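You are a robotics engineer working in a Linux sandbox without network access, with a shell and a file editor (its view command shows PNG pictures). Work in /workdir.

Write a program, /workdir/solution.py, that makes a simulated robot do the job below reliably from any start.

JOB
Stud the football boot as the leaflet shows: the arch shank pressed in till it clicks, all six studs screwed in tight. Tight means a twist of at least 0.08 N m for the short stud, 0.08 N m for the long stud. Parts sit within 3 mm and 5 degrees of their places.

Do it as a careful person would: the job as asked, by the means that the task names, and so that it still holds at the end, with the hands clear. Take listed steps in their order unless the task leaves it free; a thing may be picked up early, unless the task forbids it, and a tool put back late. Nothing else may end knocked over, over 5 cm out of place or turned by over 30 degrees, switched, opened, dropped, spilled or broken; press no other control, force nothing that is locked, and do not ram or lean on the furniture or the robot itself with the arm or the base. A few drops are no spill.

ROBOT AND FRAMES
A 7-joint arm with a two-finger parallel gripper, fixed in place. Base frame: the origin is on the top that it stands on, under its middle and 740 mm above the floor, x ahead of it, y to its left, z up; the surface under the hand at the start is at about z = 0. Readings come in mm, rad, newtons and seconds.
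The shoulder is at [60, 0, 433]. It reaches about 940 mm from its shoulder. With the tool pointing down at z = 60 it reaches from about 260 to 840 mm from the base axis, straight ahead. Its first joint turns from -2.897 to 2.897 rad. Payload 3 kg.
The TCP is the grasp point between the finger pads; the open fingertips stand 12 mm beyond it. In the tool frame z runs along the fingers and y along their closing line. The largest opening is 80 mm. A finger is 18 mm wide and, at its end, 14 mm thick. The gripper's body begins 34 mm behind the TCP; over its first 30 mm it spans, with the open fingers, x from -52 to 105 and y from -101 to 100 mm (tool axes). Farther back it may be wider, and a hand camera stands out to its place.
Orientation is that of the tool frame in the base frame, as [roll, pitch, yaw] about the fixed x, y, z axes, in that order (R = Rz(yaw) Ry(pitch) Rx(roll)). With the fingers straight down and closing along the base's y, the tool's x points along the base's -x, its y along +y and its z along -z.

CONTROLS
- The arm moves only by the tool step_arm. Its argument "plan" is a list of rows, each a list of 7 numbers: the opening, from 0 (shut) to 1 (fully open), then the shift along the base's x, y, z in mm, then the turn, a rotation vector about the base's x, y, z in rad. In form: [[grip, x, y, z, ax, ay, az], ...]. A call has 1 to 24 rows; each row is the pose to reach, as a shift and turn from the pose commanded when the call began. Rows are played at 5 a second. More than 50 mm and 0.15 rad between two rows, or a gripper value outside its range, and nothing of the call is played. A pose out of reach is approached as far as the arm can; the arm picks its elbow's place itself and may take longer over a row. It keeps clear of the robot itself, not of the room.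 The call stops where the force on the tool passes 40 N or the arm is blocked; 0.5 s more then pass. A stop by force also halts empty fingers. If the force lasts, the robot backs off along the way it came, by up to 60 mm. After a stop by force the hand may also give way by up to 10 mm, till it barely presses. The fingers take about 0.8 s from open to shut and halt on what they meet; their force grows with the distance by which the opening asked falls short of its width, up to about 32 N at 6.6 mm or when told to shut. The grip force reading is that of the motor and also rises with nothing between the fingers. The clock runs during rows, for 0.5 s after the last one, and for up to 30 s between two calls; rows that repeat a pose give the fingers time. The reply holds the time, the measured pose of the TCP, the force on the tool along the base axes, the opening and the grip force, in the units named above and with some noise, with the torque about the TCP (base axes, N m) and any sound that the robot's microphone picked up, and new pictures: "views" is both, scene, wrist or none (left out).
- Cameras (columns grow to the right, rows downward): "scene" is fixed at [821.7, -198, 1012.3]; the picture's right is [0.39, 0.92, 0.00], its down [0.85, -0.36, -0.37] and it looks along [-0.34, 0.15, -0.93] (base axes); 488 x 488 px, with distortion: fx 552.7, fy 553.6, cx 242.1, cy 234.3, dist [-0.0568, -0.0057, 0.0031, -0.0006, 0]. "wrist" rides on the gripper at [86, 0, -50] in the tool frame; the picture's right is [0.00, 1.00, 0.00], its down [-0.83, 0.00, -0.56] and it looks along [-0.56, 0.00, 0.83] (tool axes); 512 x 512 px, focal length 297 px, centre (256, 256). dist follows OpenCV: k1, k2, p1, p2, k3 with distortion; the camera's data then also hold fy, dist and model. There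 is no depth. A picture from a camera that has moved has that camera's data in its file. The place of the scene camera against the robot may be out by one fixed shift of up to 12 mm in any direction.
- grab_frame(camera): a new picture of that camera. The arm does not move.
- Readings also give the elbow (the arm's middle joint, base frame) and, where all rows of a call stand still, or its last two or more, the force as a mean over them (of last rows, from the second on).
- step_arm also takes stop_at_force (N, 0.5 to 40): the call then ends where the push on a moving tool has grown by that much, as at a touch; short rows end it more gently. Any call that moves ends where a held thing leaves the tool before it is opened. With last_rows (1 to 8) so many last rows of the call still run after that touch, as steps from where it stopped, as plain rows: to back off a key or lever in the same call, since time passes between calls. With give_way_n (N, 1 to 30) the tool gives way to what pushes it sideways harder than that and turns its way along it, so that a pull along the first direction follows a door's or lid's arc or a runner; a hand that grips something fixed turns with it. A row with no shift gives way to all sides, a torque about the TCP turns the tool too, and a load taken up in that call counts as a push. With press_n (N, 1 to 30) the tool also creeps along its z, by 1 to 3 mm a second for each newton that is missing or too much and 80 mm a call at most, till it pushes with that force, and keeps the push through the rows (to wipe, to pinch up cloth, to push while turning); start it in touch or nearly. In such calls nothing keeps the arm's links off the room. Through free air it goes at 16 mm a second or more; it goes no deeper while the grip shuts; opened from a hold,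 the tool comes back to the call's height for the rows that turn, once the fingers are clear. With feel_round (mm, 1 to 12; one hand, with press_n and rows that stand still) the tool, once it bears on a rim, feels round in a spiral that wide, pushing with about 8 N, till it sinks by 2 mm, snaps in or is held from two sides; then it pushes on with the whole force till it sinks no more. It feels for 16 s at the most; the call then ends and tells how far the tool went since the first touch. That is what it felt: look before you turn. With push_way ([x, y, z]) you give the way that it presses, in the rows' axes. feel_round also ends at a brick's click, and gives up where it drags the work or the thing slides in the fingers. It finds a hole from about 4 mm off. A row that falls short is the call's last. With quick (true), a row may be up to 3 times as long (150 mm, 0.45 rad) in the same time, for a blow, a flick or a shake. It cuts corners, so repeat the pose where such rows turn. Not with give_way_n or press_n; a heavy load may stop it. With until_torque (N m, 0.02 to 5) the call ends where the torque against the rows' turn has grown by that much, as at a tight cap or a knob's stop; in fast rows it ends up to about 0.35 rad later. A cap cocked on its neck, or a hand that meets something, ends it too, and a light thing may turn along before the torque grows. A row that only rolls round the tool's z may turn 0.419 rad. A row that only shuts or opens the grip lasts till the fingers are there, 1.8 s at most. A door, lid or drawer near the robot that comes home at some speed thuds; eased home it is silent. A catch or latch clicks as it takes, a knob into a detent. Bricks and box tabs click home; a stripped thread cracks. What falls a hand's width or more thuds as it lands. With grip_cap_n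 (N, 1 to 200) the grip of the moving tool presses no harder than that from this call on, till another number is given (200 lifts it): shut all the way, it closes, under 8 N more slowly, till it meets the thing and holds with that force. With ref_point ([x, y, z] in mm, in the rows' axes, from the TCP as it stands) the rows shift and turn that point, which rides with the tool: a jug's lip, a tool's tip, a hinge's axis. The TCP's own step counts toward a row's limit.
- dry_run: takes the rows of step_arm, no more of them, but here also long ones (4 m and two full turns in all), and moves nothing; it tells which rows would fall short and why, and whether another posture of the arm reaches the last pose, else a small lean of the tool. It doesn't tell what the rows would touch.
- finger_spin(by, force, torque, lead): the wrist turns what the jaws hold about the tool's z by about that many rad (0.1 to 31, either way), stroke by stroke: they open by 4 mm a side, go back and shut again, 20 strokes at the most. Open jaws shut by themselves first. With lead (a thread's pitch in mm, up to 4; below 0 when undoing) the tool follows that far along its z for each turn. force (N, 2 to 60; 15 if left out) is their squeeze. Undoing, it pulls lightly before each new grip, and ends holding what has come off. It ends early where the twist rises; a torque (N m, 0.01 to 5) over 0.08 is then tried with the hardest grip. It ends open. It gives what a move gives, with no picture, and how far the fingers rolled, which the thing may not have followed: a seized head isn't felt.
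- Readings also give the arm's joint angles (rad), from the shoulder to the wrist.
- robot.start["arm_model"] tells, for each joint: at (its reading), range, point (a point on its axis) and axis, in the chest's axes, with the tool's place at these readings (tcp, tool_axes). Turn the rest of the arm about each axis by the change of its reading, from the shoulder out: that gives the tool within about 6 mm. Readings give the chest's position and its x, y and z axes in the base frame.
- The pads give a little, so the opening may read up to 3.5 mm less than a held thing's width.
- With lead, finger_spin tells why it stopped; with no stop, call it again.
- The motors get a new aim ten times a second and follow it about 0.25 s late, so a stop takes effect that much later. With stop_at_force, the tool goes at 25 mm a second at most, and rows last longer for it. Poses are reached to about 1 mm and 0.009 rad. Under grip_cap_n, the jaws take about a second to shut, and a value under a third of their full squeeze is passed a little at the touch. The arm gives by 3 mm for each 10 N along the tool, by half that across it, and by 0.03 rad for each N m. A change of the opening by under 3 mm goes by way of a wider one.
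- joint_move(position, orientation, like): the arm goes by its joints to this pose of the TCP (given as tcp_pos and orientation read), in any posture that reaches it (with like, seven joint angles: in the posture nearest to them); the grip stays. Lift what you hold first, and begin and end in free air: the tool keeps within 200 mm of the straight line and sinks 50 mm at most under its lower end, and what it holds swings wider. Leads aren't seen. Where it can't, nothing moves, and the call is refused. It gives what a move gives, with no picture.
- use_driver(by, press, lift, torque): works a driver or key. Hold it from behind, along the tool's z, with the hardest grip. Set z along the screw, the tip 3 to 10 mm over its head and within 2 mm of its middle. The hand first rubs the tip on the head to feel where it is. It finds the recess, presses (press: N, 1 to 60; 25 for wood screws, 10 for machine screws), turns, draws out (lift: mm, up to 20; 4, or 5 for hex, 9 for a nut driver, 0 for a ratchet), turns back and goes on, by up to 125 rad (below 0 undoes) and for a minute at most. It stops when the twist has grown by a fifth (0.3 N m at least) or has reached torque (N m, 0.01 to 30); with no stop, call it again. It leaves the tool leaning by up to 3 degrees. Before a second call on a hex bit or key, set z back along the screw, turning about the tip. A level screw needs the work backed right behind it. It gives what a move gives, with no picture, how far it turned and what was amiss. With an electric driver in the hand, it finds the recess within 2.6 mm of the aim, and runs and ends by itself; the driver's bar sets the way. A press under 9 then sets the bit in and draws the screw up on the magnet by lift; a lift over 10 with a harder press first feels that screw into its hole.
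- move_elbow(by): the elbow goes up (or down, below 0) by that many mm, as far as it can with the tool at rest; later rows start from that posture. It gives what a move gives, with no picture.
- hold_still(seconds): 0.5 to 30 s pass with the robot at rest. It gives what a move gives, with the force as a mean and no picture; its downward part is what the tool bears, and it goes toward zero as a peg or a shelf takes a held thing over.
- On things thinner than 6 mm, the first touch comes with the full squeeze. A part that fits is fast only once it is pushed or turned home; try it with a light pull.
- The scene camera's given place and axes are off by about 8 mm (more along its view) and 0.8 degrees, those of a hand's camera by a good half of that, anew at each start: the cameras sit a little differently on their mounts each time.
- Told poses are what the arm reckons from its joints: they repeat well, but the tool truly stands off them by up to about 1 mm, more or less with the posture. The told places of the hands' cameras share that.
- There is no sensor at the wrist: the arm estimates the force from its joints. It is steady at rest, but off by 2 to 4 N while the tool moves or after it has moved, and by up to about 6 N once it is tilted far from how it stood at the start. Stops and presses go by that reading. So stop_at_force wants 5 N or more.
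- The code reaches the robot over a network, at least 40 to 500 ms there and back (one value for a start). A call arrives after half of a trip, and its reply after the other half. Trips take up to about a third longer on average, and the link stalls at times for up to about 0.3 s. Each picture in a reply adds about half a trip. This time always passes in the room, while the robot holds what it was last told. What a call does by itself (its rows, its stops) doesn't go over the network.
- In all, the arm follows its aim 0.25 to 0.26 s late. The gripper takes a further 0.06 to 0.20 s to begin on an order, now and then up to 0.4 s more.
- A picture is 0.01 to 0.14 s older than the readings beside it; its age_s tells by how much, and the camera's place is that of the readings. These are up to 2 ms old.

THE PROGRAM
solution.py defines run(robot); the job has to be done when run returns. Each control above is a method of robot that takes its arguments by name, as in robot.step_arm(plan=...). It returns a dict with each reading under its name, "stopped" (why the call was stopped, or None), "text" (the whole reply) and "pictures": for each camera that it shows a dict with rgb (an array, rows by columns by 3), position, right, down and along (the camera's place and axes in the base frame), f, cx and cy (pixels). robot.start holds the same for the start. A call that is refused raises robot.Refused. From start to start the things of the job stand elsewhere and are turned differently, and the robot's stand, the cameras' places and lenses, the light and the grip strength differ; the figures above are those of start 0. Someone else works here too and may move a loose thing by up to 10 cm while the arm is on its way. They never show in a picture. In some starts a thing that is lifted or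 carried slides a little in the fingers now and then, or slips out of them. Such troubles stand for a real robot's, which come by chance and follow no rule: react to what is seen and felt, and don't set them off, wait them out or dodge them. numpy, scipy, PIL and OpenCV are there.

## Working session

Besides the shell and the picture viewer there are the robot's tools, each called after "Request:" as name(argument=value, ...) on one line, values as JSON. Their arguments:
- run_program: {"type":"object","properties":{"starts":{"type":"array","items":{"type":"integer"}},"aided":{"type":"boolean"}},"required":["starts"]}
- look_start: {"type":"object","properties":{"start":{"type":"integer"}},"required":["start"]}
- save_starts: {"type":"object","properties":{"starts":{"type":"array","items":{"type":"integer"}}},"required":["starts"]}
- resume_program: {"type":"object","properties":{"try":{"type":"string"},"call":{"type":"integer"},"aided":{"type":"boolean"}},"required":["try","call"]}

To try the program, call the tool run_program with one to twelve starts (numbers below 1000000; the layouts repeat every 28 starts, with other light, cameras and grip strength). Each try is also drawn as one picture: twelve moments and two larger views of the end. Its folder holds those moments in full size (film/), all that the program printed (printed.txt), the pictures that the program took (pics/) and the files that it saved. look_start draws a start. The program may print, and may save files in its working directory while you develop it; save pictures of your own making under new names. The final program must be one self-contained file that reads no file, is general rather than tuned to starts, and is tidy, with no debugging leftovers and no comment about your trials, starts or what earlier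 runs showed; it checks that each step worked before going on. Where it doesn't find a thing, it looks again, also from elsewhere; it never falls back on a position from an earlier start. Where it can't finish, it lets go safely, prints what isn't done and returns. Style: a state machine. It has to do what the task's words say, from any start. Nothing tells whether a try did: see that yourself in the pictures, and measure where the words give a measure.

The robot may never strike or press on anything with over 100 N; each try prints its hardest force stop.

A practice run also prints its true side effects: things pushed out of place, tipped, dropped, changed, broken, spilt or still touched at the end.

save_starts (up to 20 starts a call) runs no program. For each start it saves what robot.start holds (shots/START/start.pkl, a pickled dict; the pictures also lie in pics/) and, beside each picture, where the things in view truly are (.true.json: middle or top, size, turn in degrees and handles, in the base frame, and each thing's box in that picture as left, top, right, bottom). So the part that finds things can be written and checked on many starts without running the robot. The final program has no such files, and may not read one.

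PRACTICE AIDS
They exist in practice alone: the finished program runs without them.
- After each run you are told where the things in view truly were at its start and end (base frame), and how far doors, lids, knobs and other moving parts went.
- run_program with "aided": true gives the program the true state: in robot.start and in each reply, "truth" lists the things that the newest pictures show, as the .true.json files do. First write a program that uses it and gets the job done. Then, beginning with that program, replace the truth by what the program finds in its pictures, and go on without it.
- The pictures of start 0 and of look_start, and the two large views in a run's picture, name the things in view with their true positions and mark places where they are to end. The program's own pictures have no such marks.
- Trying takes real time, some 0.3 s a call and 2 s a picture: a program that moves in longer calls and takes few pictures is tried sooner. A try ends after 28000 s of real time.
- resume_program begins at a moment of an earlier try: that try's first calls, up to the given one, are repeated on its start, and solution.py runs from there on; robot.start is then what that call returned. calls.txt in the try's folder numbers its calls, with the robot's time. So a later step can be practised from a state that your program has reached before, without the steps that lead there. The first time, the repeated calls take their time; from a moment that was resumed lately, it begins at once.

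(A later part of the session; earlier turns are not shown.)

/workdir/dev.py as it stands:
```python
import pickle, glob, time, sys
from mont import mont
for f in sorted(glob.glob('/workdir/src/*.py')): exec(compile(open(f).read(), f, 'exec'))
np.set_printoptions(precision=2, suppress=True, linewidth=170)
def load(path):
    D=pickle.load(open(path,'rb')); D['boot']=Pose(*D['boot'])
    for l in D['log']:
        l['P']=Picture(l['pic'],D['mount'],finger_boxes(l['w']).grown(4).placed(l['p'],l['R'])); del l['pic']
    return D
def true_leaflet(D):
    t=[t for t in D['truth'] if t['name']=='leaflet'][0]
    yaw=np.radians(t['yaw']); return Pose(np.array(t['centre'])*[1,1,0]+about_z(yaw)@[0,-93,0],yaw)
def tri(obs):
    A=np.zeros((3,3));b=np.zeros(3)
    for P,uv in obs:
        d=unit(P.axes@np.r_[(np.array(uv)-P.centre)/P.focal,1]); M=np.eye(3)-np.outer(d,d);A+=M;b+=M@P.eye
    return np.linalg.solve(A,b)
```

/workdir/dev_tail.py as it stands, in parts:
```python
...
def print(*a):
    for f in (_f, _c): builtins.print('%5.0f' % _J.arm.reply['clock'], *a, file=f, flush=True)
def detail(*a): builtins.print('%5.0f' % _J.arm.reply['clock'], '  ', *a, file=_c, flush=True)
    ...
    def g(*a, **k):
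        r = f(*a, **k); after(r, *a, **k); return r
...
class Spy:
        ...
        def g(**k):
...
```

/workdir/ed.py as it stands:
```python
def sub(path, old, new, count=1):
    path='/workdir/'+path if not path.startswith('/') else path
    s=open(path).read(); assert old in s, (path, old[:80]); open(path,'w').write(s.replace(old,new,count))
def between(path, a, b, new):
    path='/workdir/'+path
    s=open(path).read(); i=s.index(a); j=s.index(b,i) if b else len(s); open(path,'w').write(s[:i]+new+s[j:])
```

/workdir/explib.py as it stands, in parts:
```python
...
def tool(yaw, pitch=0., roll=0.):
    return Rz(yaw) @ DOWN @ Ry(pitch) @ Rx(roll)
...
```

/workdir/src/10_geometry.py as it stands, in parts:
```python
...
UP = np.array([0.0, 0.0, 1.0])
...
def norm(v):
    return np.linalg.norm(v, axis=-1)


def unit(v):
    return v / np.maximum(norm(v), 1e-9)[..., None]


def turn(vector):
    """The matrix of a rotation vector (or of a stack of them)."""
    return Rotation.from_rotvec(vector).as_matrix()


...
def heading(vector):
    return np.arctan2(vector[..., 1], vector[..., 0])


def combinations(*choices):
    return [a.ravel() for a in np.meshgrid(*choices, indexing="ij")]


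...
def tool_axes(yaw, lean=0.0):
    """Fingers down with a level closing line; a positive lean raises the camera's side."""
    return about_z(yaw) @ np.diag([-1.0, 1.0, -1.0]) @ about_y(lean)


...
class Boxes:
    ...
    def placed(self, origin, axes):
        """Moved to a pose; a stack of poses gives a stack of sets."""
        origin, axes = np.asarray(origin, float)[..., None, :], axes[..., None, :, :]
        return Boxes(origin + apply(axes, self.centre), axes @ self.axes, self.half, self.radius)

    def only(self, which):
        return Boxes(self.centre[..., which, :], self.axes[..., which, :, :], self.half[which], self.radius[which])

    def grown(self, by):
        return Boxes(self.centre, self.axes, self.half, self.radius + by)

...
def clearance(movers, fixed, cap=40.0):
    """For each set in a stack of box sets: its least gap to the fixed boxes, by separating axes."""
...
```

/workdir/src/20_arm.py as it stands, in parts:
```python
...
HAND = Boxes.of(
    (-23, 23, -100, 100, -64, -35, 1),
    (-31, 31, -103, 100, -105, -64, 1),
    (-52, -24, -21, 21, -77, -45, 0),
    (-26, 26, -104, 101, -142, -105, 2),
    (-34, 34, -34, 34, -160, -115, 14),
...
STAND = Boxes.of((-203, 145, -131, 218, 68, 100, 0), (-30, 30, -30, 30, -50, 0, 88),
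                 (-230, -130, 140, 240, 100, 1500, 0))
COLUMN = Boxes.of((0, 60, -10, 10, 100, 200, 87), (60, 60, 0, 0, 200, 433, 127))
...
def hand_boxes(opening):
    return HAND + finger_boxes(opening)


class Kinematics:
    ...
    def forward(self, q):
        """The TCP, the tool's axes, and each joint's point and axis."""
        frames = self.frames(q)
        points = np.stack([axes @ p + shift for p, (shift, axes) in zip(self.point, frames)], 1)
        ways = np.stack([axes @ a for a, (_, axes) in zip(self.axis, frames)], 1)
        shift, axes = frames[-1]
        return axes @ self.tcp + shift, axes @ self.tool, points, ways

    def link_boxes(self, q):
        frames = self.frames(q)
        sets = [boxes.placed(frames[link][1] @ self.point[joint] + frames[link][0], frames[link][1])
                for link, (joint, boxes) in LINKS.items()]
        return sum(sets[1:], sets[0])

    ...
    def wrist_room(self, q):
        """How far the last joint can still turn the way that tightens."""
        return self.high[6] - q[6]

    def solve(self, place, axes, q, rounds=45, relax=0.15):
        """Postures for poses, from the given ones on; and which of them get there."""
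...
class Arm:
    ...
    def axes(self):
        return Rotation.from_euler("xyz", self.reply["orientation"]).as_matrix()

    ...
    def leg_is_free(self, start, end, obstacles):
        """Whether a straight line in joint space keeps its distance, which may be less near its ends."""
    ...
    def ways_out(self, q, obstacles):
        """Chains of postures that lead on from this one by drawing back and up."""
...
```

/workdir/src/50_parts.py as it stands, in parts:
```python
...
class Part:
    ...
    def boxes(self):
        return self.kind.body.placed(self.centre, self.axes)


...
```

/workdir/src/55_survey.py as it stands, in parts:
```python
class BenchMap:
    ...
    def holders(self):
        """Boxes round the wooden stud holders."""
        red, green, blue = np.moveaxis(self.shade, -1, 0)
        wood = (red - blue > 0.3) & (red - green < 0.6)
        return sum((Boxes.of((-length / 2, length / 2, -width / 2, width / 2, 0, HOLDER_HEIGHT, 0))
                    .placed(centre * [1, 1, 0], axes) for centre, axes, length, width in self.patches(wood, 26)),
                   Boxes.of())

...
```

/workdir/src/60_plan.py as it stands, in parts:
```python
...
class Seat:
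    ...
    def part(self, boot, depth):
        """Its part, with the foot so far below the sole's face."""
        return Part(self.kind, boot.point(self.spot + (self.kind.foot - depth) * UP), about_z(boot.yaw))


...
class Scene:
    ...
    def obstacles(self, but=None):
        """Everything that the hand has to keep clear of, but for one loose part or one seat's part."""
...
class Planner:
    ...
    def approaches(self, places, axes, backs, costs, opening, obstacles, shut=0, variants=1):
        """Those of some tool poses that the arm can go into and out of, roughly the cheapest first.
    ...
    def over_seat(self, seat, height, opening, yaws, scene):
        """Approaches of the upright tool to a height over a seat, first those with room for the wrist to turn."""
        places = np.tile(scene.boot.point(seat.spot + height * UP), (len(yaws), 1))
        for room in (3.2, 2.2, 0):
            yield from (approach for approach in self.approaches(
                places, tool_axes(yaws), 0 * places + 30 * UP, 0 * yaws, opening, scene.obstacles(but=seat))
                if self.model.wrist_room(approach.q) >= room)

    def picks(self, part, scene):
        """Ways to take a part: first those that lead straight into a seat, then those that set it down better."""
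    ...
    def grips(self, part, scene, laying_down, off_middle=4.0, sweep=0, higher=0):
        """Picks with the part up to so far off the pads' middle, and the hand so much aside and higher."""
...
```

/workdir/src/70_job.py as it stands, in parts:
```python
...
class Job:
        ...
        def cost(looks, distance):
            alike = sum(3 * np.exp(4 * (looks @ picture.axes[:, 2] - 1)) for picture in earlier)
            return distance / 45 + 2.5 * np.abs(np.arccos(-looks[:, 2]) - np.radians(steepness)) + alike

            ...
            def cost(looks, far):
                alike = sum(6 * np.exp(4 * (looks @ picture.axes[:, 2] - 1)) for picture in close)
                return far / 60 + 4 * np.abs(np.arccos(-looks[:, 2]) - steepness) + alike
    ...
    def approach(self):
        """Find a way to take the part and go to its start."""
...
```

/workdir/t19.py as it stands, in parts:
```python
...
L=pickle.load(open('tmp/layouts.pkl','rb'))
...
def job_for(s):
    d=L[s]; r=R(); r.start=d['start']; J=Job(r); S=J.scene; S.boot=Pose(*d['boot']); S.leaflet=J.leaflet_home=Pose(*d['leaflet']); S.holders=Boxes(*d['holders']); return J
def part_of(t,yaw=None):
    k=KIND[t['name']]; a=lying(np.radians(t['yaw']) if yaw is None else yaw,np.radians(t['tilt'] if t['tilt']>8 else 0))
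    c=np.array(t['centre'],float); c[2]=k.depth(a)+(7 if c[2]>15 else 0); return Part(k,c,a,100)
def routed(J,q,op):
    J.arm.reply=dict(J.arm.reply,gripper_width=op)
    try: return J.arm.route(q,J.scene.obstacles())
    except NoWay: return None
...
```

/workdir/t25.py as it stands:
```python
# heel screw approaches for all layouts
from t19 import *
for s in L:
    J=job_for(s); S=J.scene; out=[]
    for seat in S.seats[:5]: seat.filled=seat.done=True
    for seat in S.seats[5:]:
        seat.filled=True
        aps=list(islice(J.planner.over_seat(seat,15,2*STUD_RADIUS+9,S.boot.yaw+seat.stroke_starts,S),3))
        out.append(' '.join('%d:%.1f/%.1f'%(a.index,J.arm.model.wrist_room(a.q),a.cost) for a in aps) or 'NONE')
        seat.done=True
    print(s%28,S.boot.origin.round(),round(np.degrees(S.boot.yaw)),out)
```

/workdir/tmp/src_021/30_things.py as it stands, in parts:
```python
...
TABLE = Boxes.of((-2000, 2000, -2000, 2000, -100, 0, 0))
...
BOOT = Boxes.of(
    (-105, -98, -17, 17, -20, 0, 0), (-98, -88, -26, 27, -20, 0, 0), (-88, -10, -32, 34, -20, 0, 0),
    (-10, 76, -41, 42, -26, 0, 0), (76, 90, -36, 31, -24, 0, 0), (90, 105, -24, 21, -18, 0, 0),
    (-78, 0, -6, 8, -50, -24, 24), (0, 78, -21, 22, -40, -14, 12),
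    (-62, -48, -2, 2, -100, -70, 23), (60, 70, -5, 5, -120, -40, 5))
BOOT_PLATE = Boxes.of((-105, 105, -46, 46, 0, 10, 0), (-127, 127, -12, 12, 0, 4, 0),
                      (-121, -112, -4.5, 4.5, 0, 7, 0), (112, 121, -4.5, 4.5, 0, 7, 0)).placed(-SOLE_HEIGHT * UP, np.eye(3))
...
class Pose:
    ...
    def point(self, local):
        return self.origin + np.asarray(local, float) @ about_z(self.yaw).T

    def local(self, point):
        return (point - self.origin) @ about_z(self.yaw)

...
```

```bash
cd /workdir && export OMP_NUM_THREADS=1 && ls runs | grep -E "start(8|120|148|176)$"; tail -22 runs/025_start176/detail.txt | cut -c1-200; grep -h "spin" runs/*_start120/detail.txt runs/*_start148/detail.txt 2>/dev/null| tail -12| cut -c1-200; python3 - <<'E'
import re,glob,numpy as np
Q=[]
for f in glob.glob('/workdir/runs/02[45]*/detail.txt'):
    for l in open(f):
        if ' spin ' in l:
            m=re.findall(r'\[([^\]]*)\]',l)[-1]; q=np.array(m.split(),float)
            if len(q)==7: Q.append(q)
Q=np.array(Q); print(np.sort(Q[:,3])[-30:])
E
grep -h REFUSED runs/02[0-5]*/detail.txt | cut -c1-250 | head -30
```

```text
009_start8
014_start120
021_start120
022_start148
023_start148
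025_start176
 1127    fit long stud 2 [-132.4   57.8 -117.5] 0:73 113:62 90:55 Terr [ 0.9 -0.4 -0.4] t0
 1136    fit long stud 3 [-132.3   57.6 -117.5] 0:66 90:59 113:59 Terr [ 0.8 -0.2 -0.4] t0
 1146    fit long stud 4 [-131.7   58.7 -117.5] 0:69 113:57 42:50 Terr [ 0.2 -1.4 -0.4] t0
 1156    fit long stud 5 [-131.5   58.7 -117.5] 0:72 113:56 180:46 Terr [ 0.  -1.4 -0.4] t0
 1156 found long stud [-131.5   58.7 -117.5] t0 72 Terr [ 0.  -1.4 -0.4] t0
 1178   pick lean 16 up 16 [ 0.  -0.   6.5] 34.0 
 1181    refit [ 0.41 -0.5 ] 102
 1189    gripped 16.8 INSERT
 1204   true hold error [ 0.  -0.2  0.3] tilt 1 vs 0 w 16.8
 1213    touch [-76.5   20.53  16.14] [0.0, -0.8, 0.9] True 17.0
 1216    play 0.1 [-76.6  20.5  16.1]
 1220   in [-78.5   20.95] clicked True
 1220 SCREW: the arm cannot get there
 1224 SCREW: the arm cannot get there
 1227 SCREW: the arm cannot get there
 1230 SCREW: the arm cannot get there
 1233 SCREW: the arm cannot get there
 1236 SCREW: the arm cannot get there
 1240 SCREW: the arm cannot get there
 1243 Not done: the long stud at the heel, on the side towards the leaflet.
 1243 Not done: the long stud at the heel, on the side away from the leaflet.
 1243 END done 5 troubles 7 surveys 1 calls 404 real 690 cpu 54 mem 283
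  293    spin 19.0 0.115 (19.007, False) 7 [26.7 26.9 17.4] [-1.6, -0.5, 1.1] None
[2.85 2.85 2.85 2.85 2.85 2.85 2.85 2.85 2.85 2.85 2.85 2.85 2.85 2.85
 2.85 2.85 2.85 2.85 2.86 2.86 2.87 2.89 2.89 2.9  2.9  2.9  2.9  2.9
 2.91 2.91]
 2546    REFUSED joint_move it found no way there; nothing moved [-1.23  0.47  1.73  2.91 -0.59  0.83 -2.54] [-0.47  0.42  0.87  2.92 -0.83  0.49 -2.4 ]
 1114    REFUSED joint_move it found no way there; nothing moved [-0.82  0.44  0.27  2.75  0.76 -0.31  0.1 ] [-0.89  0.35  0.65  2.65  1.74 -0.41  0.4 ]
 1114    REFUSED joint_move it found no way there; nothing moved [-0.82  0.44  0.27  2.75  0.76 -0.31  0.1 ] [-0.87  0.35  0.64  2.65  1.72 -0.41  0.55]
 1114    REFUSED joint_move it found no way there; nothing moved [-0.82  0.44  0.27  2.75  0.76 -0.31  0.1 ] [-0.87  0.34  0.63  2.65  1.72 -0.4   0.67]
 1121    REFUSED joint_move it found no way there; nothing moved [-0.24  0.28 -0.14  2.72 -0.1  -0.25 -0.97] [ 0.19  0.31 -0.5   2.64 -1.35 -0.33 -1.75]
 1121    REFUSED joint_move it found no way there; nothing moved [-0.24  0.28 -0.14  2.72 -0.1  -0.25 -0.97] [ 0.14  0.31 -0.43  2.64 -1.33 -0.32 -2.03]
 1121    REFUSED joint_move it found no way there; nothing moved [-0.24  0.28 -0.14  2.72 -0.1  -0.25 -0.97] [ 0.17  0.31 -0.47  2.64 -1.3  -0.33 -1.93]
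 1182    REFUSED joint_move it found no way there; nothing moved [0.03 0.28 0.34 2.55 1.23 0.01 0.64] [-0.7   0.34  0.81  2.57  2.49 -0.41  0.95]
 1182    REFUSED joint_move it found no way there; nothing moved [0.03 0.28 0.34 2.55 1.23 0.01 0.64] [-0.7   0.34  0.8   2.57  2.49 -0.41  1.2 ]
 1182    REFUSED joint_move it found no way there; nothing moved [0.03 0.28 0.34 2.55 1.23 0.01 0.64] [-0.68  0.34  0.78  2.56  2.51 -0.41  1.45]
 2186    REFUSED joint_move it found no way there; nothing moved [ 0.91  0.45  0.5   2.58 -1.03 -0.53 -1.32] [ 0.12  0.48  0.07  2.4  -1.64 -0.04 -1.46]
 2832    REFUSED joint_move it found no way there; nothing moved [-1.69 -0.83  0.25  2.08  0.46  1.87  1.58] [-1.4  -1.21  0.27  2.11  0.41  1.81  1.38]
 3524    REFUSED joint_move it found no way there; nothing moved [-1.35 -1.13  0.17  2.6   0.75  1.29 -2.94] [-1.42 -1.3   0.46  2.35  0.61  1.73 -3.32]
 3566    REFUSED joint_move it found no way there; nothing moved [-1.4  -0.69  0.14  2.09 -0.27  1.8  -0.87] [-1.48 -1.15  0.16  2.07 -0.32  1.79 -0.85]
 1701    REFUSED joint_move it found no way there; nothing moved [-0.77  0.26 -0.29  2.44 -2.   -0.24 -2.09] [-0.98  0.25 -0.1   2.52 -1.01  0.04 -2.24]
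 1701    REFUSED joint_move it found no way there; nothing moved [-0.77  0.26 -0.29  2.44 -2.   -0.24 -2.09] [-0.73  0.32 -0.36  2.4  -0.81  0.1  -2.15]
 1701    REFUSED joint_move it found no way there; nothing moved [-0.77  0.26 -0.29  2.44 -2.   -0.24 -2.09] [-1.33  0.36  0.19  2.39 -1.3   0.13 -2.72]
 1701    REFUSED joint_move it found no way there; nothing moved [-0.77  0.26 -0.29  2.44 -2.   -0.24 -2.09] [-1.64  0.43  0.51  2.48 -1.48  0.24 -2.82]
 1701    REFUSED joint_move it found no way there; nothing moved [-0.77  0.26 -0.29  2.44 -2.   -0.24 -2.09] [-0.63  0.34 -0.44  2.4  -1.11  0.01 -0.8 ]
 1701    REFUSED joint_move it found no way there; nothing moved [-0.77  0.26 -0.29  2.44 -2.   -0.24 -2.09] [-1.2   0.27  0.09  2.5  -1.18  0.06 -2.11]
  191    REFUSED joint_move it found no way there; nothing moved [ 0.51  0.18 -0.71  2.7   2.27 -0.2  -0.41] [ 0.93 -0.16 -1.29  2.64  2.82 -0.54 -1.15]
  489    REFUSED joint_move it found no way there; nothing moved [ 1.45  0.69 -0.55  2.63  2.23  0.28 -1.22] [ 1.08  0.01 -0.2   2.92  1.76 -0.15 -0.9 ]
  489    REFUSED joint_move it found no way there; nothing moved [ 1.45  0.69 -0.55  2.63  2.23  0.28 -1.22] [ 1.08  0.01 -0.2   2.92  1.76 -0.15 -0.9 ]
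  498    REFUSED joint_move it found no way there; nothing moved [ 1.28 -0.01 -0.47  2.81  1.74 -0.19 -0.59] [ 1.35  0.42 -0.79  2.5   1.25  0.39  0.69]
  498    REFUSED joint_move it found no way there; nothing moved [ 1.28 -0.01 -0.47  2.81  1.74 -0.19 -0.59] [ 1.47 -0.34 -0.66  2.7   2.33 -0.54 -1.3 ]
  498    REFUSED joint_move it found no way there; nothing moved [ 1.28 -0.01 -0.47  2.81  1.74 -0.19 -0.59] [ 0.87  0.19 -0.3   2.57  0.76  0.09  0.36]
  498    REFUSED joint_move it found no way there; nothing moved [ 1.28 -0.01 -0.47  2.81  1.74 -0.19 -0.59] [ 0.55  0.14 -0.07  2.67  0.54  0.03  0.22]
  503    REFUSED joint_move it found no way there; nothing moved [ 2.01 -0.23 -1.22  2.73  1.95 -0.41 -0.91] [ 1.39  0.09 -0.85  2.58  1.72 -0.26 -0.92]
  503    REFUSED joint_move it found no way there; nothing moved [ 2.01 -0.23 -1.22  2.73  1.95 -0.41 -0.91] [ 1.17  0.09 -0.76  2.58  0.89 -0.26 -0.34]
  569    REFUSED joint_move it found no way there; nothing moved [-0.41  0.93  0.36  1.75  2.57 -0.56  1.35] [ 0.46  0.74 -0.32  2.01  1.66  0.07  1.62]
```

```bash
cd /workdir && ls runs/025_start170; head -12 runs/025_start170/calls.txt | cut -c1-300; grep -h REFUSED runs/02[4-5]*/detail.txt | wc -l; grep -c REFUSED runs/02[2-5]*/detail.txt | grep -v ":0"
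```

```text
calls.txt
detail.txt
film
film.png
log.pkl
notes.txt
pics
printed.txt
solution.py
1 0.1 s grab_frame
2 0.4 s grab_frame
3 3.4 s step_arm
4 5.7 s joint_move
5 5.9 s grab_frame
6 9.2 s step_arm
7 11.7 s joint_move
8 11.9 s grab_frame
9 14.8 s joint_move
10 15.0 s grab_frame
11 17.1 s joint_move
12 17.3 s grab_frame
23
runs/022_start142/detail.txt:6
runs/022_start144/detail.txt:1
runs/022_start147/detail.txt:9
runs/022_start149/detail.txt:11
runs/024_start155/detail.txt:5
runs/024_start160/detail.txt:2
runs/025_start167/detail.txt:1
runs/025_start170/detail.txt:10
runs/025_start171/detail.txt:5
```

```bash
cd /workdir && export OMP_NUM_THREADS=1 && cat > t27.py <<'E'
from t19 import *
import re
J=job_for(120); M=J.arm.model
seen=set()
for f in sorted(glob.glob('runs/02[0-5]*/detail.txt')):
    for l in open(f):
        if 'REFUSED joint_move' in l:
            a,b=[np.array(m.split(),float) for m in re.findall(r'\[([^\]]*)\]',l)]
            key=(f,tuple(a))
            if key in seen: continue
            seen.add(key)
            q=np.linspace(a,b,9); tcp,tool,pts,_=M.forward(q)
            ends=M.link_boxes(q).only(slice(1,None)).grown(-40)+HAND.placed(tcp,tool)
            print(f[5:17],a,b); print('     col',clearance(ends,COLUMN,200).round(),'stand',clearance(ends,STAND,200).round()[[0,4,8]],'z',tcp[:,2].round(),'r',norm(tcp[:,:2]).round()[[0,4,8]],'toolz',tool[[0,8],2,2])
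E
python3 t27.py
```

```text
020_start113 [-1.23  0.47  1.73  2.91 -0.59  0.83 -2.54] [-0.47  0.42  0.87  2.92 -0.83  0.49 -2.4 ]
     col [48. 45. 42. 39. 34. 24. 20. 22. 24.] stand [148. 101.  59.] z [198. 186. 174. 163. 152. 142. 132. 123. 115.] r [296. 282. 265.] toolz [-0.93 -0.93]
020_start115 [-0.82  0.44  0.27  2.75  0.76 -0.31  0.1 ] [-0.89  0.35  0.65  2.65  1.74 -0.41  0.4 ]
     col [114. 120. 125. 118. 113. 110. 106.  97.  92.] stand [144. 139. 150.] z [117. 124. 131. 138. 145. 152. 158. 164. 170.] r [427. 426. 402.] toolz [-0.98 -0.97]
020_start115 [-0.24  0.28 -0.14  2.72 -0.1  -0.25 -0.97] [ 0.19  0.31 -0.5   2.64 -1.35 -0.33 -1.75]
     col [137. 129. 118. 106.  95.  86.  79.  75.  76.] stand [200. 200. 200.] z [188. 191. 192. 192. 192. 191. 190. 187. 185.] r [519. 519. 477.] toolz [-0.92 -0.94]
020_start115 [0.03 0.28 0.34 2.55 1.23 0.01 0.64] [-0.7   0.34  0.81  2.57  2.49 -0.41  0.95]
     col [171. 172. 164. 158. 155. 150. 138. 128. 107.] stand [200. 200. 192.] z [185. 182. 179. 176. 174. 172. 172. 174. 179.] r [520. 453. 349.] toolz [-0.94 -1.  ]
020_start115 [ 0.91  0.45  0.5   2.58 -1.03 -0.53 -1.32] [ 0.12  0.48  0.07  2.4  -1.64 -0.04 -1.46]
     col [ 99. 101. 104. 107. 112. 117. 123. 129. 133.] stand [155. 171. 200.] z [246. 228. 211. 194. 179. 164. 151. 140. 131.] r [488. 498. 513.] toolz [-0.7  -0.96]
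020_start115 [-1.69 -0.83  0.25  2.08  0.46  1.87  1.58] [-1.4  -1.21  0.27  2.11  0.41  1.81  1.38]
     col [200. 200. 200. 200. 200. 200. 200. 200. 200.] stand [200. 200. 184.] z [697. 706. 714. 722. 729. 736. 742. 748. 753.] r [329. 305. 281.] toolz [-0.97 -0.92]
020_start115 [-1.35 -1.13  0.17  2.6   0.75  1.29 -2.94] [-1.42 -1.3   0.46  2.35  0.61  1.73 -3.32]
     col [155. 160. 165. 170. 174. 178. 182. 186. 190.] stand [166. 196. 200.] z [628. 635. 640. 644. 647. 648. 648. 647. 645.] r [362. 349. 342.] toolz [-0.77 -0.95]
020_start115 [-1.4  -0.69  0.14  2.09 -0.27  1.8  -0.87] [-1.48 -1.15  0.16  2.07 -0.32  1.79 -0.85]
     col [200. 200. 200. 200. 200. 200. 200. 200. 200.] stand [200. 180. 178.] z [675. 694. 712. 729. 745. 760. 774. 787. 799.] r [320. 256. 177.] toolz [-0.94 -0.82]
022_start142 [-0.77  0.26 -0.29  2.44 -2.   -0.24 -2.09] [-0.98  0.25 -0.1   2.52 -1.01  0.04 -2.24]
     col [127. 122. 119. 117. 115. 112. 110. 111. 114.] stand [200. 200. 200.] z [215. 216. 217. 217. 217. 216. 215. 212. 209.] r [485. 524. 532.] toolz [-0.93 -0.94]
022_start144 [ 0.51  0.18 -0.71  2.7   2.27 -0.2  -0.41] [ 0.93 -0.16 -1.29  2.64  2.82 -0.54 -1.15]
     col [56. 53. 50. 46. 41. 36. 32. 28. 24.] stand [143. 171. 195.] z [205. 217. 227. 235. 241. 246. 251. 254. 258.] r [373. 353. 316.] toolz [-0.95 -1.  ]
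022_start147 [ 1.45  0.69 -0.55  2.63  2.23  0.28 -1.22] [ 1.08  0.01 -0.2   2.92  1.76 -0.15 -0.9 ]
     col [76. 66. 57. 52. 48. 47. 47. 48. 49.] stand [ 63.  85. 142.] z [ 63.  76.  91. 106. 123. 141. 159. 178. 199.] r [351. 331. 345.] toolz [-0.99 -0.97]
022_start147 [ 1.28 -0.01 -0.47  2.81  1.74 -0.19 -0.59] [ 1.35  0.42 -0.79  2.5   1.25  0.39  0.69]
     col [ 88. 101. 114. 128. 143. 158. 167. 174. 181.] stand [194. 200. 200.] z [232. 224. 215. 208. 200. 193. 186. 180. 175.] r [405. 471. 516.] toolz [-0.94 -0.98]
022_start147 [ 2.01 -0.23 -1.22  2.73  1.95 -0.41 -0.91] [ 1.39  0.09 -0.85  2.58  1.72 -0.26 -0.92]
     col [ 89. 102. 115. 127. 140. 152. 159. 163. 167.] stand [200. 200. 200.] z [261. 269. 277. 283. 288. 291. 293. 293. 291.] r [406. 464. 509.] toolz [-0.94 -0.85]
022_start147 [-0.41  0.93  0.36  1.75  2.57 -0.56  1.35] [ 0.46  0.74 -0.32  2.01  1.66  0.07  1.62]
     col [200. 200. 200. 200. 200. 200. 200. 200. 200.] stand [200. 200. 200.] z [ 66.  60.  61.  66.  75.  86.  99. 112. 126.] r [537. 605. 658.] toolz [-1.  -0.9]
022_start149 [ 0.69 -0.3  -0.55  2.79  2.82 -0.54  0.27] [ 0.4  -0.05 -0.45  2.72  1.53 -0.11  0.29]
     col [ 32.  40.  53.  59.  67.  79.  96. 115. 134.] stand [200. 200. 200.] z [278. 274. 272. 272. 274. 275. 275. 274. 271.] r [284. 392. 478.] toolz [-1.   -0.89]
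022_start149 [ 0.25 -0.13 -0.27  2.73  1.85 -0.26  0.35] [-0.24  0.03  0.06  2.7   0.79  0.03  0.52]
     col [100. 114. 128. 139. 139. 139. 139. 139. 140.] stand [200. 200. 200.] z [293. 294. 293. 291. 288. 282. 276. 268. 258.] r [446. 500. 519.] toolz [-0.87 -0.92]
022_start149 [ 0.46 -0.2  -0.53  2.62  2.2  -0.36 -0.09] [-0.01  0.25 -0.38  2.46  1.48 -0.07 -0.1 ]
     col [ 98. 114. 131. 149. 166. 179. 183. 188. 191.] stand [200. 200. 200.] z [321. 318. 314. 308. 300. 290. 277. 262. 245.] r [444. 512. 554.] toolz [-0.88 -0.89]
022_start149 [-0.65  0.52  0.25  2.29  1.27 -0.29 -0.78] [-0.61  0.48  0.49  2.22  2.44 -0.47 -1.91]
     col [200. 200. 200. 200. 200. 200. 200. 191. 180.] stand [200. 200. 200.] z [172. 173. 173. 173. 173. 173. 173. 175. 178.] r [592. 536. 475.] toolz [-0.9  -0.99]
022_start149 [-0.05  0.62  0.22  2.45 -1.    0.15 -1.93] [ 0.06  0.55 -0.12  2.33 -1.86 -0.19 -2.19]
     col [130. 129. 129. 131. 134. 139. 142. 145. 149.] stand [200. 200. 200.] z [ 64.  70.  76.  82.  89.  95. 102. 108. 115.] r [478. 505. 500.] toolz [-1.   -0.97]
024_start155 [ 0.2   0.25 -0.61  2.35 -1.67 -0.16 -1.54] [ 0.2  -0.04 -0.37  2.61 -1.01  0.37 -2.56]
     col [144. 138. 130. 122. 114. 108. 102.  97.  93.] stand [200. 200. 200.] z [270. 275. 279. 283. 285. 286. 287. 287. 286.] r [590. 579. 531.] toolz [-0.85 -0.89]
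024_start155 [-1.89  0.58  1.41  2.88 -0.71  0.6  -1.84] [-1.7   0.1   1.58  2.92 -0.8   0.3  -1.95]
     col [46. 44. 41. 39. 37. 35. 32. 28. 25.] stand [163. 180. 200.] z [179. 179. 180. 180. 181. 181. 181. 181. 181.] r [348. 365. 375.] toolz [-0.94 -0.99]
024_start155 [-1.36  0.43  1.51  2.81 -1.49  0.75 -3.61] [-1.63  0.63  1.41  2.9  -1.4   0.63 -3.61]
     col [34. 30. 27. 24. 20. 17. 13.  9.  6.] stand [177. 158. 149.] z [190. 187. 183. 180. 178. 176. 174. 173. 172.] r [402. 376. 354.] toolz [-0.93 -1.  ]
024_start155 [-0.   -0.2   0.42  2.74  1.23  0.34  0.83] [-0.61  0.28  0.86  2.67  2.48 -0.35  0.6 ]
     col [133. 136. 138. 130. 122. 114. 106.  91.  78.] stand [200. 200. 168.] z [301. 283. 263. 243. 224. 206. 192. 182. 177.] r [490. 446. 320.] toolz [-0.87 -1.  ]
024_start160 [-1.75  0.01  0.68  2.91 -0.38  0.38 -3.45] [-2.5   0.2   1.29  2.92 -0.86  0.25 -3.52]
     col [68. 62. 55. 48. 39. 31. 21. 13.  8.] stand [145. 127. 130.] z [174. 170. 166. 164. 163. 163. 165. 168. 173.] r [339. 337. 350.] toolz [-0.98 -1.  ]
024_start160 [-2.38 -0.07  0.92  2.7  -0.67  0.38 -3.56] [-2.6   0.34  1.33  2.88 -1.11  0.37 -3.61]
     col [95. 85. 75. 66. 56. 47. 35. 23. 11.] stand [200. 160. 122.] z [254. 232. 214. 200. 188. 180. 175. 173. 174.] r [439. 383. 353.] toolz [-0.94 -1.  ]
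025_start167 [-1.82  0.93  2.26  2.86 -0.59  1.2  -2.12] [-1.14  0.69  1.6   2.83 -1.18  0.9  -2.55]
     col [61. 56. 51. 46. 42. 38. 35. 33. 31.] stand [200. 200. 148.] z [341. 323. 306. 288. 270. 252. 235. 218. 202.] r [337. 357. 361.] toolz [-0.99 -0.99]
025_start170 [-2.05 -0.36  0.29  2.78 -2.66 -0.4  -0.64] [-1.88 -0.17  0.27  2.7  -1.82 -0.01 -1.43]
     col [54. 67. 78. 73. 68. 65. 62. 61. 62.] stand [200. 200. 200.] z [301. 301. 302. 303. 304. 305. 305. 305. 304.] r [290. 374. 436.] toolz [-0.94 -0.82]
025_start170 [-2.08 -0.44  0.32  2.74 -2.69 -0.51 -0.59] [-2.13  0.2   0.37  2.53 -1.47 -0.33 -0.74]
     col [ 58.  75.  91.  87.  85.  86.  90.  97. 102.] stand [200. 200. 200.] z [334. 328. 323. 319. 315. 309. 301. 291. 277.] r [290. 401. 496.] toolz [-0.94 -0.82]
025_start170 [-2.06 -0.04  0.35  2.59 -1.43 -0.31 -1.16] [-2.04  0.37  0.38  2.39 -0.32 -0.11 -1.57]
     col [ 88.  95. 104. 115. 128. 144. 160. 177. 190.] stand [200. 200. 200.] z [346. 343. 337. 329. 318. 305. 289. 270. 250.] r [499. 564. 591.] toolz [-0.77 -0.86]
025_start171 [ 0.3  -0.01 -0.41  2.82 -2.39 -0.04 -1.46] [ 0.81  0.26 -1.01  2.55 -2.68 -0.5  -2.42]
     col [58. 56. 44. 36. 32. 35. 43. 47. 53.] stand [161. 151. 182.] z [199. 198. 197. 198. 199. 201. 205. 211. 218.] r [349. 346. 348.] toolz [-0.95 -1.  ]
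025_start171 [ 0.27  0.3  -0.08  2.54 -1.41  0.01 -2.63] [ 0.58  0.34 -0.8   2.57 -2.49 -0.41 -2.64]
     col [100. 100.  98.  98.  99.  98.  84.  66.  53.] stand [200. 192. 151.] z [172. 169. 167. 165. 164. 165. 167. 172. 178.] r [504. 437. 348.] toolz [-0.95 -1.  ]
025_start171 [-0.05  0.32  0.21  2.55 -0.12 -0.13 -1.43] [-0.38  0.33  0.51  2.56  1.19 -0.27 -0.24]
     col [172. 174. 172. 171. 169. 169. 169. 169. 169.] stand [200. 200. 200.] z [208. 210. 211. 211. 210. 208. 205. 201. 197.] r [583. 578. 529.] toolz [-0.92 -0.92]
025_start171 [-1.15 -0.25  1.07  2.86 -2.52 -0.4  -0.66] [-1.64 -0.19  1.49  2.91 -2.29 -0.27 -0.97]
     col [28. 28. 28. 27. 27. 27. 27. 26. 24.] stand [182. 164. 149.] z [225. 220. 215. 210. 205. 201. 197. 193. 189.] r [276. 274. 273.] toolz [-1. -1.]
```

```bash
cd /workdir && export OMP_NUM_THREADS=1 && python3 - <<'E'
from ed import *
between('src/60_plan.py','    def over_seat(','    def picks(','''    def over_seat(self, seat, height, opening, yaws, scene):
        """Approaches of the upright tool to a height over a seat, first those with room for the wrist to turn."""
        place = scene.boot.point(seat.spot + height * UP)
        yaw, outwards = combinations(yaws, [0, 30])
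        backs = 30 * UP + np.outer(outwards, unit(place * [1, 1, 0]))
        for room in (3.2, 2.2, 0):
            yield from (approach for approach in self.approaches(
                place + 0 * backs, tool_axes(yaw), backs, outwards / 100, opening, scene.obstacles(but=seat))
                if self.model.wrist_room(approach.q) >= room)

''')
E
python3 t25.py | awk 'NR==9||NR==4'; cat > t26.py <<'E'
from t19 import *
s=137; J=job_for(s); S=J.scene; M=J.arm.model
for t in L[s]['parts'][:7]: print(t['name'],S.boot.local(np.array(t['centre'],float)).round(1),t['tilt'],t['yaw'])
print(S.boot.origin,S.boot.yaw,S.boot.local(np.zeros(3)),S.boot.local(S.leaflet.origin))
print(S.boot.local(S.holders.centre),S.holders.half)
E
python3 t26.py; ls runs | grep -E "start(25|137|165)$"; grep -v "true hold\|HEARD" runs/025_start165/notes.txt | tail -22 | cut -c1-200
```

```text
3 [386. -18. 128.] 225 ['2:3.2/0.7 2:3.4/0.7 2:3.4/0.7', '2:4.1/1.1 2:4.2/1.1 2:4.0/1.2']
8 [ 440. -114.  129.] 0 ['3:5.6/2.3 1:2.6/1.8 1:3.0/1.9', '0:3.9/1.4 0:3.8/1.4 0:4.3/1.5']
arch shank [ -95.7 -162.  -122.8] 0 -36.0
short stud [ 264.9 -161.2 -118.8] 0 -57.0
short stud [ 378.9   61.  -118.8] 0 18.0
short stud [  20.   -60.  -118.8] 0 -7.0
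short stud [ 209.9   93.9 -118.8] 0 148.0
long stud [-134.1  -74.4 -117.8] 0 -109.0
long stud [-115.1  -28.4 -117.8] 0 147.0
[215.53 406.38 128.76] 0.7831918844147688 [-439.46 -135.92 -128.76] [-111.48   97.93 -128.76]
[[-249.     40.25 -121.76]
 [ 269.25    0.5  -121.76]] [[53.25 25.5   7.  ]
 [96.22 27.32  7.  ]]
016_start137
019_start25
025_start165
  881   pick lean 0 up 0 [ 0. -0.  6.] 34.0 
  910   in [ 73.15 -24.2 ] clicked True
 1092   tight after 37.3
 1117 found long stud [-115.5  -28.5 -118.7] t0 77 Terr [-0.9  0.7 -0.4] t0
 1117 APPROACH: the long stud cannot be reached
 1170 ABSENT long stud [-213.  -196.  -117.1] t0 3 T none
 1194 found long stud [-135.2  -74.2 -118.7] t0 63 Terr [-0.2  1.  -0.4] t0
 1209   pick lean 0 up 0 [ 0. -0.  6.] 34.0 
 1247   in [-78.5   20.95] clicked True
 1515   tight after 37.3
 1546 found long stud [-115.6  -28.5 -118.7] t0 76 Terr [-0.9  0.8 -0.4] t0
 1546 APPROACH: the long stud cannot be reached
 1628 found long stud [-115.6  -27.8 -118.7] t0 83 Terr [-0.4  0.3 -0.4] t0
 1628 APPROACH: the long stud cannot be reached
 1715 found long stud [-115.3  -28.1 -118.7] t0 82 Terr [-0.8  0.3 -0.4] t0
 1715 APPROACH: the long stud cannot be reached
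 1767 found long stud [-115.4  -28.4 -118.7] t0 73 Terr [-0.9  0.6 -0.4] t0
 1767 APPROACH: the long stud cannot be reached
 1825 found long stud [-115.8  -28.4 -118.7] t0 73 Terr [-0.7  0.9 -0.4] t0
 1825 APPROACH: the long stud cannot be reached
 1870 Not done: the long stud at the heel, on the side away from the leaflet.
 1870 END done 6 troubles 7 surveys 1 calls 609 real 1410 cpu 438 mem 293
```

```bash
cd /workdir && export OMP_NUM_THREADS=1 && cat > t26.py <<'E'
from t19 import *
s=137; J=job_for(s); S=J.scene; M=J.arm.model
parts=[part_of(t) for t in L[s]['parts'][:7]]; p=parts[6]; S.loose=[p]
for seat in S.seats[:6]: seat.filled=seat.done=True
for off in (7,9):
 for sweep in (13,-13,20,-20,26,-26):
  for higher in (4,6,8):
    t0=time.time()
    for k in islice(J.planner.grips(p,S,True,off,sweep,higher),1):
        a=k.approach; print(off,sweep,higher,'lean %.0f'%np.degrees(np.arcsin(a.axes[2,0])),'yaw %.0f'%np.degrees(heading(a.axes[:,1])-S.boot.yaw),S.boot.local(a.place),k.hold.part.centre,k.opening,a.cost.round(2),a.q,bool(routed(J,a.q,k.opening)),'%.1fs'%(time.time()-t0))
E
python3 t26.py
```

```text
7 -20 6 lean 16 yaw -90 [-121.81  -48.43 -107.79] [ 3.5 -0.  12. ] 74.0 4.56 [ 0.5   0.57  0.49  2.67 -2.41  0.43 -0.63] True 3.1s
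7 -20 8 lean 16 yaw -90 [-122.36  -48.43 -105.87] [ 3.5 -0.  14. ] 74.0 4.63 [ 0.51  0.56  0.48  2.67 -2.41  0.43 -0.62] True 2.9s
9 -20 6 lean 16 yaw -90 [-122.77  -48.43 -108.07] [ 4.5 -0.  12. ] 74.0 4.95 [ 0.5   0.57  0.49  2.67 -2.41  0.43 -0.62] True 2.7s
9 -20 8 lean 12 yaw -90 [-122.45  -48.43 -105.6 ] [ 4.5 -0.  14. ] 74.0 4.95 [ 0.54  0.56  0.44  2.66 -2.34  0.35 -0.68] True 3.4s
```

```bash
cd /workdir && export OMP_NUM_THREADS=1 && grep -v "true hold\|HEARD" runs/025_start171/notes.txt | sed -n 14,44p | cut -c1-170; grep "no way" runs/025_start171/detail.txt | cut -c1-80 | head -40
```

```text
  623   tight after 37.7
  646 found short stud [ 166.4 -141.8 -118. ] t0 177 Terr [ 0.4 -1.4  0.2] t0
  693 APPROACH: the short stud cannot be reached
  718 found short stud [  39.7 -164.4 -118. ] t0 147 Terr [-0.1 -1.1  0.2] t0
  730   pick lean 0 up 0 [0. 0. 6.] 34.0 
  765   in [ 73.15 -24.2 ] clicked True
  943   tight after 37.7
  966 found short stud [ 166.1 -142.4 -118. ] t0 177 Terr [ 0.6 -2.   0.2] t0
 1014 APPROACH: the short stud cannot be reached
 1044 found short stud [ 165.9 -142.2 -118. ] t0 175 Terr [ 0.4 -2.   0.2] t0
 1092 APPROACH: the short stud cannot be reached
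 1122 found short stud [ 166.3 -142.1 -118. ] t0 172 Terr [ 0.5 -1.7  0.2] t0
 1171 APPROACH: the short stud cannot be reached
 1202 found short stud [ 166.5 -142.2 -118. ] t0 170 Terr [ 0.8 -1.7  0.2] t0
 1202 APPROACH: the short stud cannot be reached
 1256 found short stud [ 166.4 -141.8 -118. ] t0 177 Terr [ 0.4 -1.5  0.2] t0
 1302 APPROACH: the short stud cannot be reached
 1334 found short stud [ 166.1 -141.9 -118. ] t0 177 Terr [ 0.3 -1.7  0.2] t0
 1408   pick lean -28 up -28 [-7.   0.  10.5] 34.0 LAY -28
 1419 LAY_DOWN: the arm cannot get there
 1476   laid [-240.  -180.  -116.5] t0
 1498 found short stud [-240.3 -181.1 -118. ] t0 184 Terr [-0.2 -0.9  0.2] t0
 1503   pick lean 0 up 0 [0. 0. 6.] 34.0 
 1547 STOP 482 ['slide', 'touch', 'insert', 'run']  row 13: F passed its limit at 40 N  [ 26.8 -25.8  15.2] [ 1.6  0.7 -1.2  2.9  1.6  0.7  1.8]
 1556   in [ 26.  -26.2] clicked True
 1743   tight after 37.6
 1762 found long stud [  34.5  124.9 -118. ] t0 88 Terr [ 0.5 -0.2 -0.4] t0
 1774   pick lean 12 up 12 [ 0. -0.  6.] 34.0 
 1804   in [-78.5   20.95] clicked True
 2085   tight after 39.4
 2108 found long stud [  85.4 -145.1 -118. ] t0 104 Terr [ 0.6 -0.1 -0.4] t0
  663    no way [ 0.91  0.67 -0.4   2.89  1.3   0.38  2.04]
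  670    no way [ 0.91  0.67 -0.4   2.89  1.3   0.38  2.04]
  686    no way [ 0.91  0.67 -0.4   2.89  1.3   0.38  2.04]
  693    no way [ 0.91  0.67 -0.4   2.89  1.3   0.38  2.04]
  750    REFUSED joint_move it found no way there; nothing moved [ 0.3  -0.01 -0
  750    no way [ 0.58  0.34 -0.8   2.57 -2.49 -0.41 -2.64]
  750    REFUSED joint_move it found no way there; nothing moved [ 0.3  -0.01 -0
  750    no way [-0.7   0.34  0.81  2.57  2.49 -0.41  0.95]
  982    no way [ 0.92  0.68 -0.4   2.89  1.3   0.39  2.04]
  989    no way [ 0.92  0.68 -0.4   2.89  1.3   0.39  2.04]
 1007    no way [ 0.92  0.68 -0.4   2.89  1.3   0.39  2.04]
 1014    no way [ 0.92  0.68 -0.4   2.89  1.3   0.39  2.04]
 1061    no way [ 0.92  0.68 -0.41  2.89  1.3   0.39  2.04]
 1068    no way [ 0.92  0.68 -0.41  2.89  1.3   0.39  2.04]
 1085    no way [ 0.92  0.68 -0.41  2.89  1.3   0.39  2.04]
 1092    no way [ 0.92  0.68 -0.41  2.89  1.3   0.39  2.04]
 1140    no way [ 0.91  0.68 -0.4   2.89  1.3   0.39  2.04]
 1147    no way [ 0.91  0.68 -0.4   2.89  1.3   0.39  2.04]
 1165    no way [ 0.91  0.68 -0.4   2.89  1.3   0.39  2.04]
 1171    no way [ 0.91  0.68 -0.4   2.89  1.3   0.39  2.04]
 1273    no way [ 0.91  0.67 -0.4   2.89  1.3   0.39  2.04]
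 1279    no way [ 0.91  0.67 -0.4   2.89  1.3   0.39  2.04]
 1296    no way [ 0.91  0.67 -0.4   2.89  1.3   0.39  2.04]
 1302    no way [ 0.91  0.67 -0.4   2.89  1.3   0.39  2.04]
 1351    no way [ 0.91  0.68 -0.4   2.89  1.3   0.39  2.04]
 1358    no way [ 0.91  0.68 -0.4   2.89  1.3   0.39  2.04]
 1375    no way [ 0.91  0.68 -0.4   2.89  1.3   0.39  2.04]
 1419    no way [ 1.59  0.89 -0.64  2.45  0.08 -0.04  1.57]
 1419    no way [ 1.83  1.13 -0.86  2.17  0.81  0.68  1.71]
 1419    no way [-0.29  0.89  0.63  2.45 -0.16 -0.03 -1.52]
 1419    no way [ 0.52  0.75  0.07  2.04  0.14  0.82 -2.94]
 1419    no way [ 0.09  0.72  0.44  2.32  0.82  0.28 -2.46]
 1419    no way [ 0.35  0.76  0.39  2.14 -1.05  0.85 -3.36]
 1518    REFUSED joint_move it found no way there; nothing moved [ 0.27  0.3  -0
 1518    no way [ 0.58  0.34 -0.8   2.57 -2.49 -0.41 -2.64]
 1522    REFUSED joint_move it found no way there; nothing moved [-0.05  0.32  0
 1522    no way [-0.7   0.34  0.81  2.57  2.49 -0.41  0.95]
 2101    REFUSED joint_move it found no way there; nothing moved [-1.15 -0.25  1
 2101    no way [-1.64 -0.19  1.49  2.91 -2.29 -0.27 -0.97]
```

```bash
cd /workdir && export OMP_NUM_THREADS=1 && cat > t26.py <<'E'
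from t19 import *
s=115; J=job_for(s); S=J.scene; M=J.arm.model; A=J.arm
parts=[part_of(t) for t in L[s]['parts'][:7]]
p=min(parts,key=lambda p:norm(p.centre)); print(p.centre); S.loose=[p]
for seat in S.seats[:3]: seat.filled=seat.done=True
ob=S.obstacles()
K=[]
for sweep in (0,13,-13,20,-20,26,-26):
  for higher in (0,3.5,7):
    t0=time.time()
    for k in islice(J.planner.grips(p,S,True,7.0,sweep,higher),1):
        a=k.approach; A.reply=dict(A.reply,gripper_width=k.opening); K.append(k)
        print(sweep,higher,'lean %.0f'%np.degrees(np.arcsin(a.axes[2,0])),a.place.round(),a.back,k.opening,a.cost.round(2),a.q,M.room(a.q[None],k.opening,ob),len(A.ways_out(a.q,ob)),'%.1fs'%(time.time()-t0))
pickle.dump([(k.approach.q,k.opening) for k in K],open('tmp/k3.pkl','wb'))
E
python3 t26.py
```

```text
[168.  -36.   10.4]
0 0 lean -28 [179. -33.  16.] [20.4   5.48 39.73] 34.0 6.93 [ 0.9   0.67 -0.4   2.9   1.29  0.38  2.04] [5.11] 1 1.0s
0 3.5 lean -28 [179. -33.  16.] [20.4   5.48 39.73] 34.0 5.95 [ 0.9   0.67 -0.4   2.9   1.29  0.38  2.04] [5.11] 1 0.9s
-13 7 lean -28 [177. -47.  22.] [20.4   5.48 39.73] 60.0 5.69 [ 0.79  0.64 -0.38  2.92  1.22  0.32  2.04] [5.69] 1 1.0s
-20 3.5 lean -28 [177. -54.  19.] [20.4   5.48 39.73] 74.0 5.54 [ 0.69  0.64 -0.32  2.92  1.17  0.27  2.04] [4.61] 1 1.0s
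-20 7 lean -28 [179. -54.  22.] [20.4   5.48 39.73] 74.0 6.01 [ 0.75  0.64 -0.37  2.92  1.18  0.3   2.04] [3.02] 1 1.0s
-26 0 lean -24 [187. -57.  16.] [17.19  6.27 41.11] 78.0 7.53 [ 0.45  0.62 -0.13  2.92  1.25  0.07  1.87] [6.53] 1 1.0s
-26 3.5 lean -24 [187. -57.  16.] [17.19  6.27 41.11] 78.0 6.83 [ 0.45  0.62 -0.13  2.92  1.25  0.07  1.87] [6.53] 1 1.1s
```

```bash
cd /workdir && export OMP_NUM_THREADS=1 && cat > t26.py <<'E'
from t19 import *
s=115; J=job_for(s); S=J.scene; M=J.arm.model; A=J.arm
parts=[part_of(t) for t in L[s]['parts'][:7]]
p=min(parts,key=lambda p:norm(p.centre)); S.loose=[p]
for seat in S.seats[:3]: seat.filled=seat.done=True
ob=S.obstacles()
def creep(self,q,obstacles):
    chain=[q]
    for _ in range(8):
        trials=np.clip(chain[-1]+self.random.normal(0,0.15,(400,7)),self.model.low,self.model.high)
        room=self.model.room(trials,self.opening,obstacles)
        better=trials[np.argsort(-room)[:12]]
        chain+=islice((t for t in better if self.leg_is_free(chain[-1],t,obstacles)),1)
        r=self.model.room(chain[-1][None],self.opening,obstacles)[0]
        if r>=self.TRAVEL_GAP: break
    return chain,r
for q,op in pickle.load(open('tmp/k3.pkl','rb')):
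    A.reply=dict(A.reply,gripper_width=op); t0=time.time()
    tcp,tool=M.forward(q[None])[:2]
    back,up,x,y=combinations([0,40,90],[0,40,90,160],[0,-70,70],[0,-70,70])
    places=tcp-np.outer(back,tool[0,:,2])+np.stack([x,y,up],-1)
    r,_=M.solve(places,tool,np.tile(q,(len(places),1)),rounds=15,relax=0)
    r=r[M.room(r,op,ob)>=22]; print(len(r),sum(A.leg_is_free(q,a,ob) for a in r),'%.1f'%(time.time()-t0),end=' | ')
    for k in range(3):
        t0=time.time(); c,r=creep(A,q,ob); print(len(c),'%.0f %.1fs'%(r,time.time()-t0),end='; ')
    print(c[-1])
E
python3 t26.py
```

```text
18 0 0.6 | 1 5 1.2s; 1 5 1.2s; 1 5 1.1s; [ 0.9   0.67 -0.4   2.9   1.29  0.38  2.04]
18 0 0.5 | 1 5 1.2s; 1 5 1.2s; 1 5 1.2s; [ 0.9   0.67 -0.4   2.9   1.29  0.38  2.04]
21 0 0.6 | 1 6 1.2s; 1 6 1.2s; 1 6 1.2s; [ 0.79  0.64 -0.38  2.92  1.22  0.32  2.04]
20 0 0.5 | 2 13 1.2s; 1 5 1.2s; 1 5 1.2s; [ 0.69  0.64 -0.32  2.92  1.17  0.27  2.04]
22 0 0.6 | 1 3 1.2s; 1 3 1.2s; 1 3 1.3s; [ 0.75  0.64 -0.37  2.92  1.18  0.3   2.04]
21 0 0.6 | 1 7 1.3s; 1 7 1.2s; 1 7 1.2s; [ 0.45  0.62 -0.13  2.92  1.25  0.07  1.87]
21 0 0.6 | 1 7 1.1s; 1 7 1.2s; 1 7 1.2s; [ 0.45  0.62 -0.13  2.92  1.25  0.07  1.87]
```

```bash
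cd /workdir && export OMP_NUM_THREADS=1 && cat >> t26.py <<'E'
def parts_room(q,op):
    l=M.link_boxes(q); tp=M.forward(q)[:2]; h=hand_boxes(op).placed(*tp); ends=l.only(slice(1,None)).grown(-40)+HAND.placed(*tp)
    b=S.boot.boxes(BOOT+BOOT_PLATE)
    return dict(hs=clearance(h,STAND),hb=clearance(h,b),ht=clearance(h,TABLE),ls=clearance(l,STAND),lb=clearance(l,b),col=clearance(ends,COLUMN))
q,op=pickle.load(open('tmp/k3.pkl','rb'))[0]
tcp,tool=M.forward(q[None])[:2]
for d in ([0,0,1],-tool[0,:,2],[0,1,0],[0,1,1],[0.5,1,1]):
    d=np.array(d,float); r,g=M.solve(tcp+np.outer(np.arange(0,121,20),d),tool,np.tile(q,(7,1)),rounds=15,relax=0)
    print(d,g.astype(int)); print('  ',{k:v.round().astype(int).tolist() for k,v in parts_room(r,op).items() if v.min()<30})
E
sed -i 's/^for q,op in pickle.load(open(.tmp\/k3.pkl.,.rb.)):/for q,op in []:/' t26.py; python3 t26.py
```

```text
[0. 0. 1.] [1 1 0 0 0 0 0]
   {'hs': [23, 29, 40, 40, 40, 27, 40], 'hb': [5, 10, 1, -5, -3, 31, 38], 'ls': [40, 40, 40, 8, -23, -57, 2], 'col': [8, -1, 1, 5, 9, -20, 16]}
[0.45 0.12 0.88] [1 1 1 1 1 1 1]
   {'hs': [23, 36, 40, 40, 40, 40, 40], 'hb': [5, 5, -3, -7, -1, 14, 31], 'ls': [40, 40, 40, 40, 28, 24, 25], 'col': [8, 8, 9, 13, 19, 28, 37]}
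[0. 1. 0.] [1 1 0 0 0 0 0]
   {'hs': [23, 23, 28, 32, 30, 22, 13], 'hb': [5, 1, -3, -5, 5, 22, 40], 'ht': [40, 40, 40, 40, 36, 30, 27], 'col': [8, 7, 14, 22, 26, 24, 23]}
[0. 1. 1.] [1 0 0 0 0 0 0]
   {'hs': [23, 30, 40, 40, 12, 40, 40], 'hb': [5, 9, 2, 1, 40, 40, 40], 'ls': [40, 40, -4, -43, -109, -61, -61], 'col': [8, -1, 12, 16, -19, 15, 18]}
[0.5 1.  1. ] [1 0 0 0 0 0 0]
   {'hs': [23, 39, 40, 40, 40, 40, 40], 'hb': [5, 0, -6, 6, 36, 40, 40], 'ls': [40, 40, -12, -36, -34, -23, -14], 'col': [8, 8, 21, 32, 35, 40, 40]}
```

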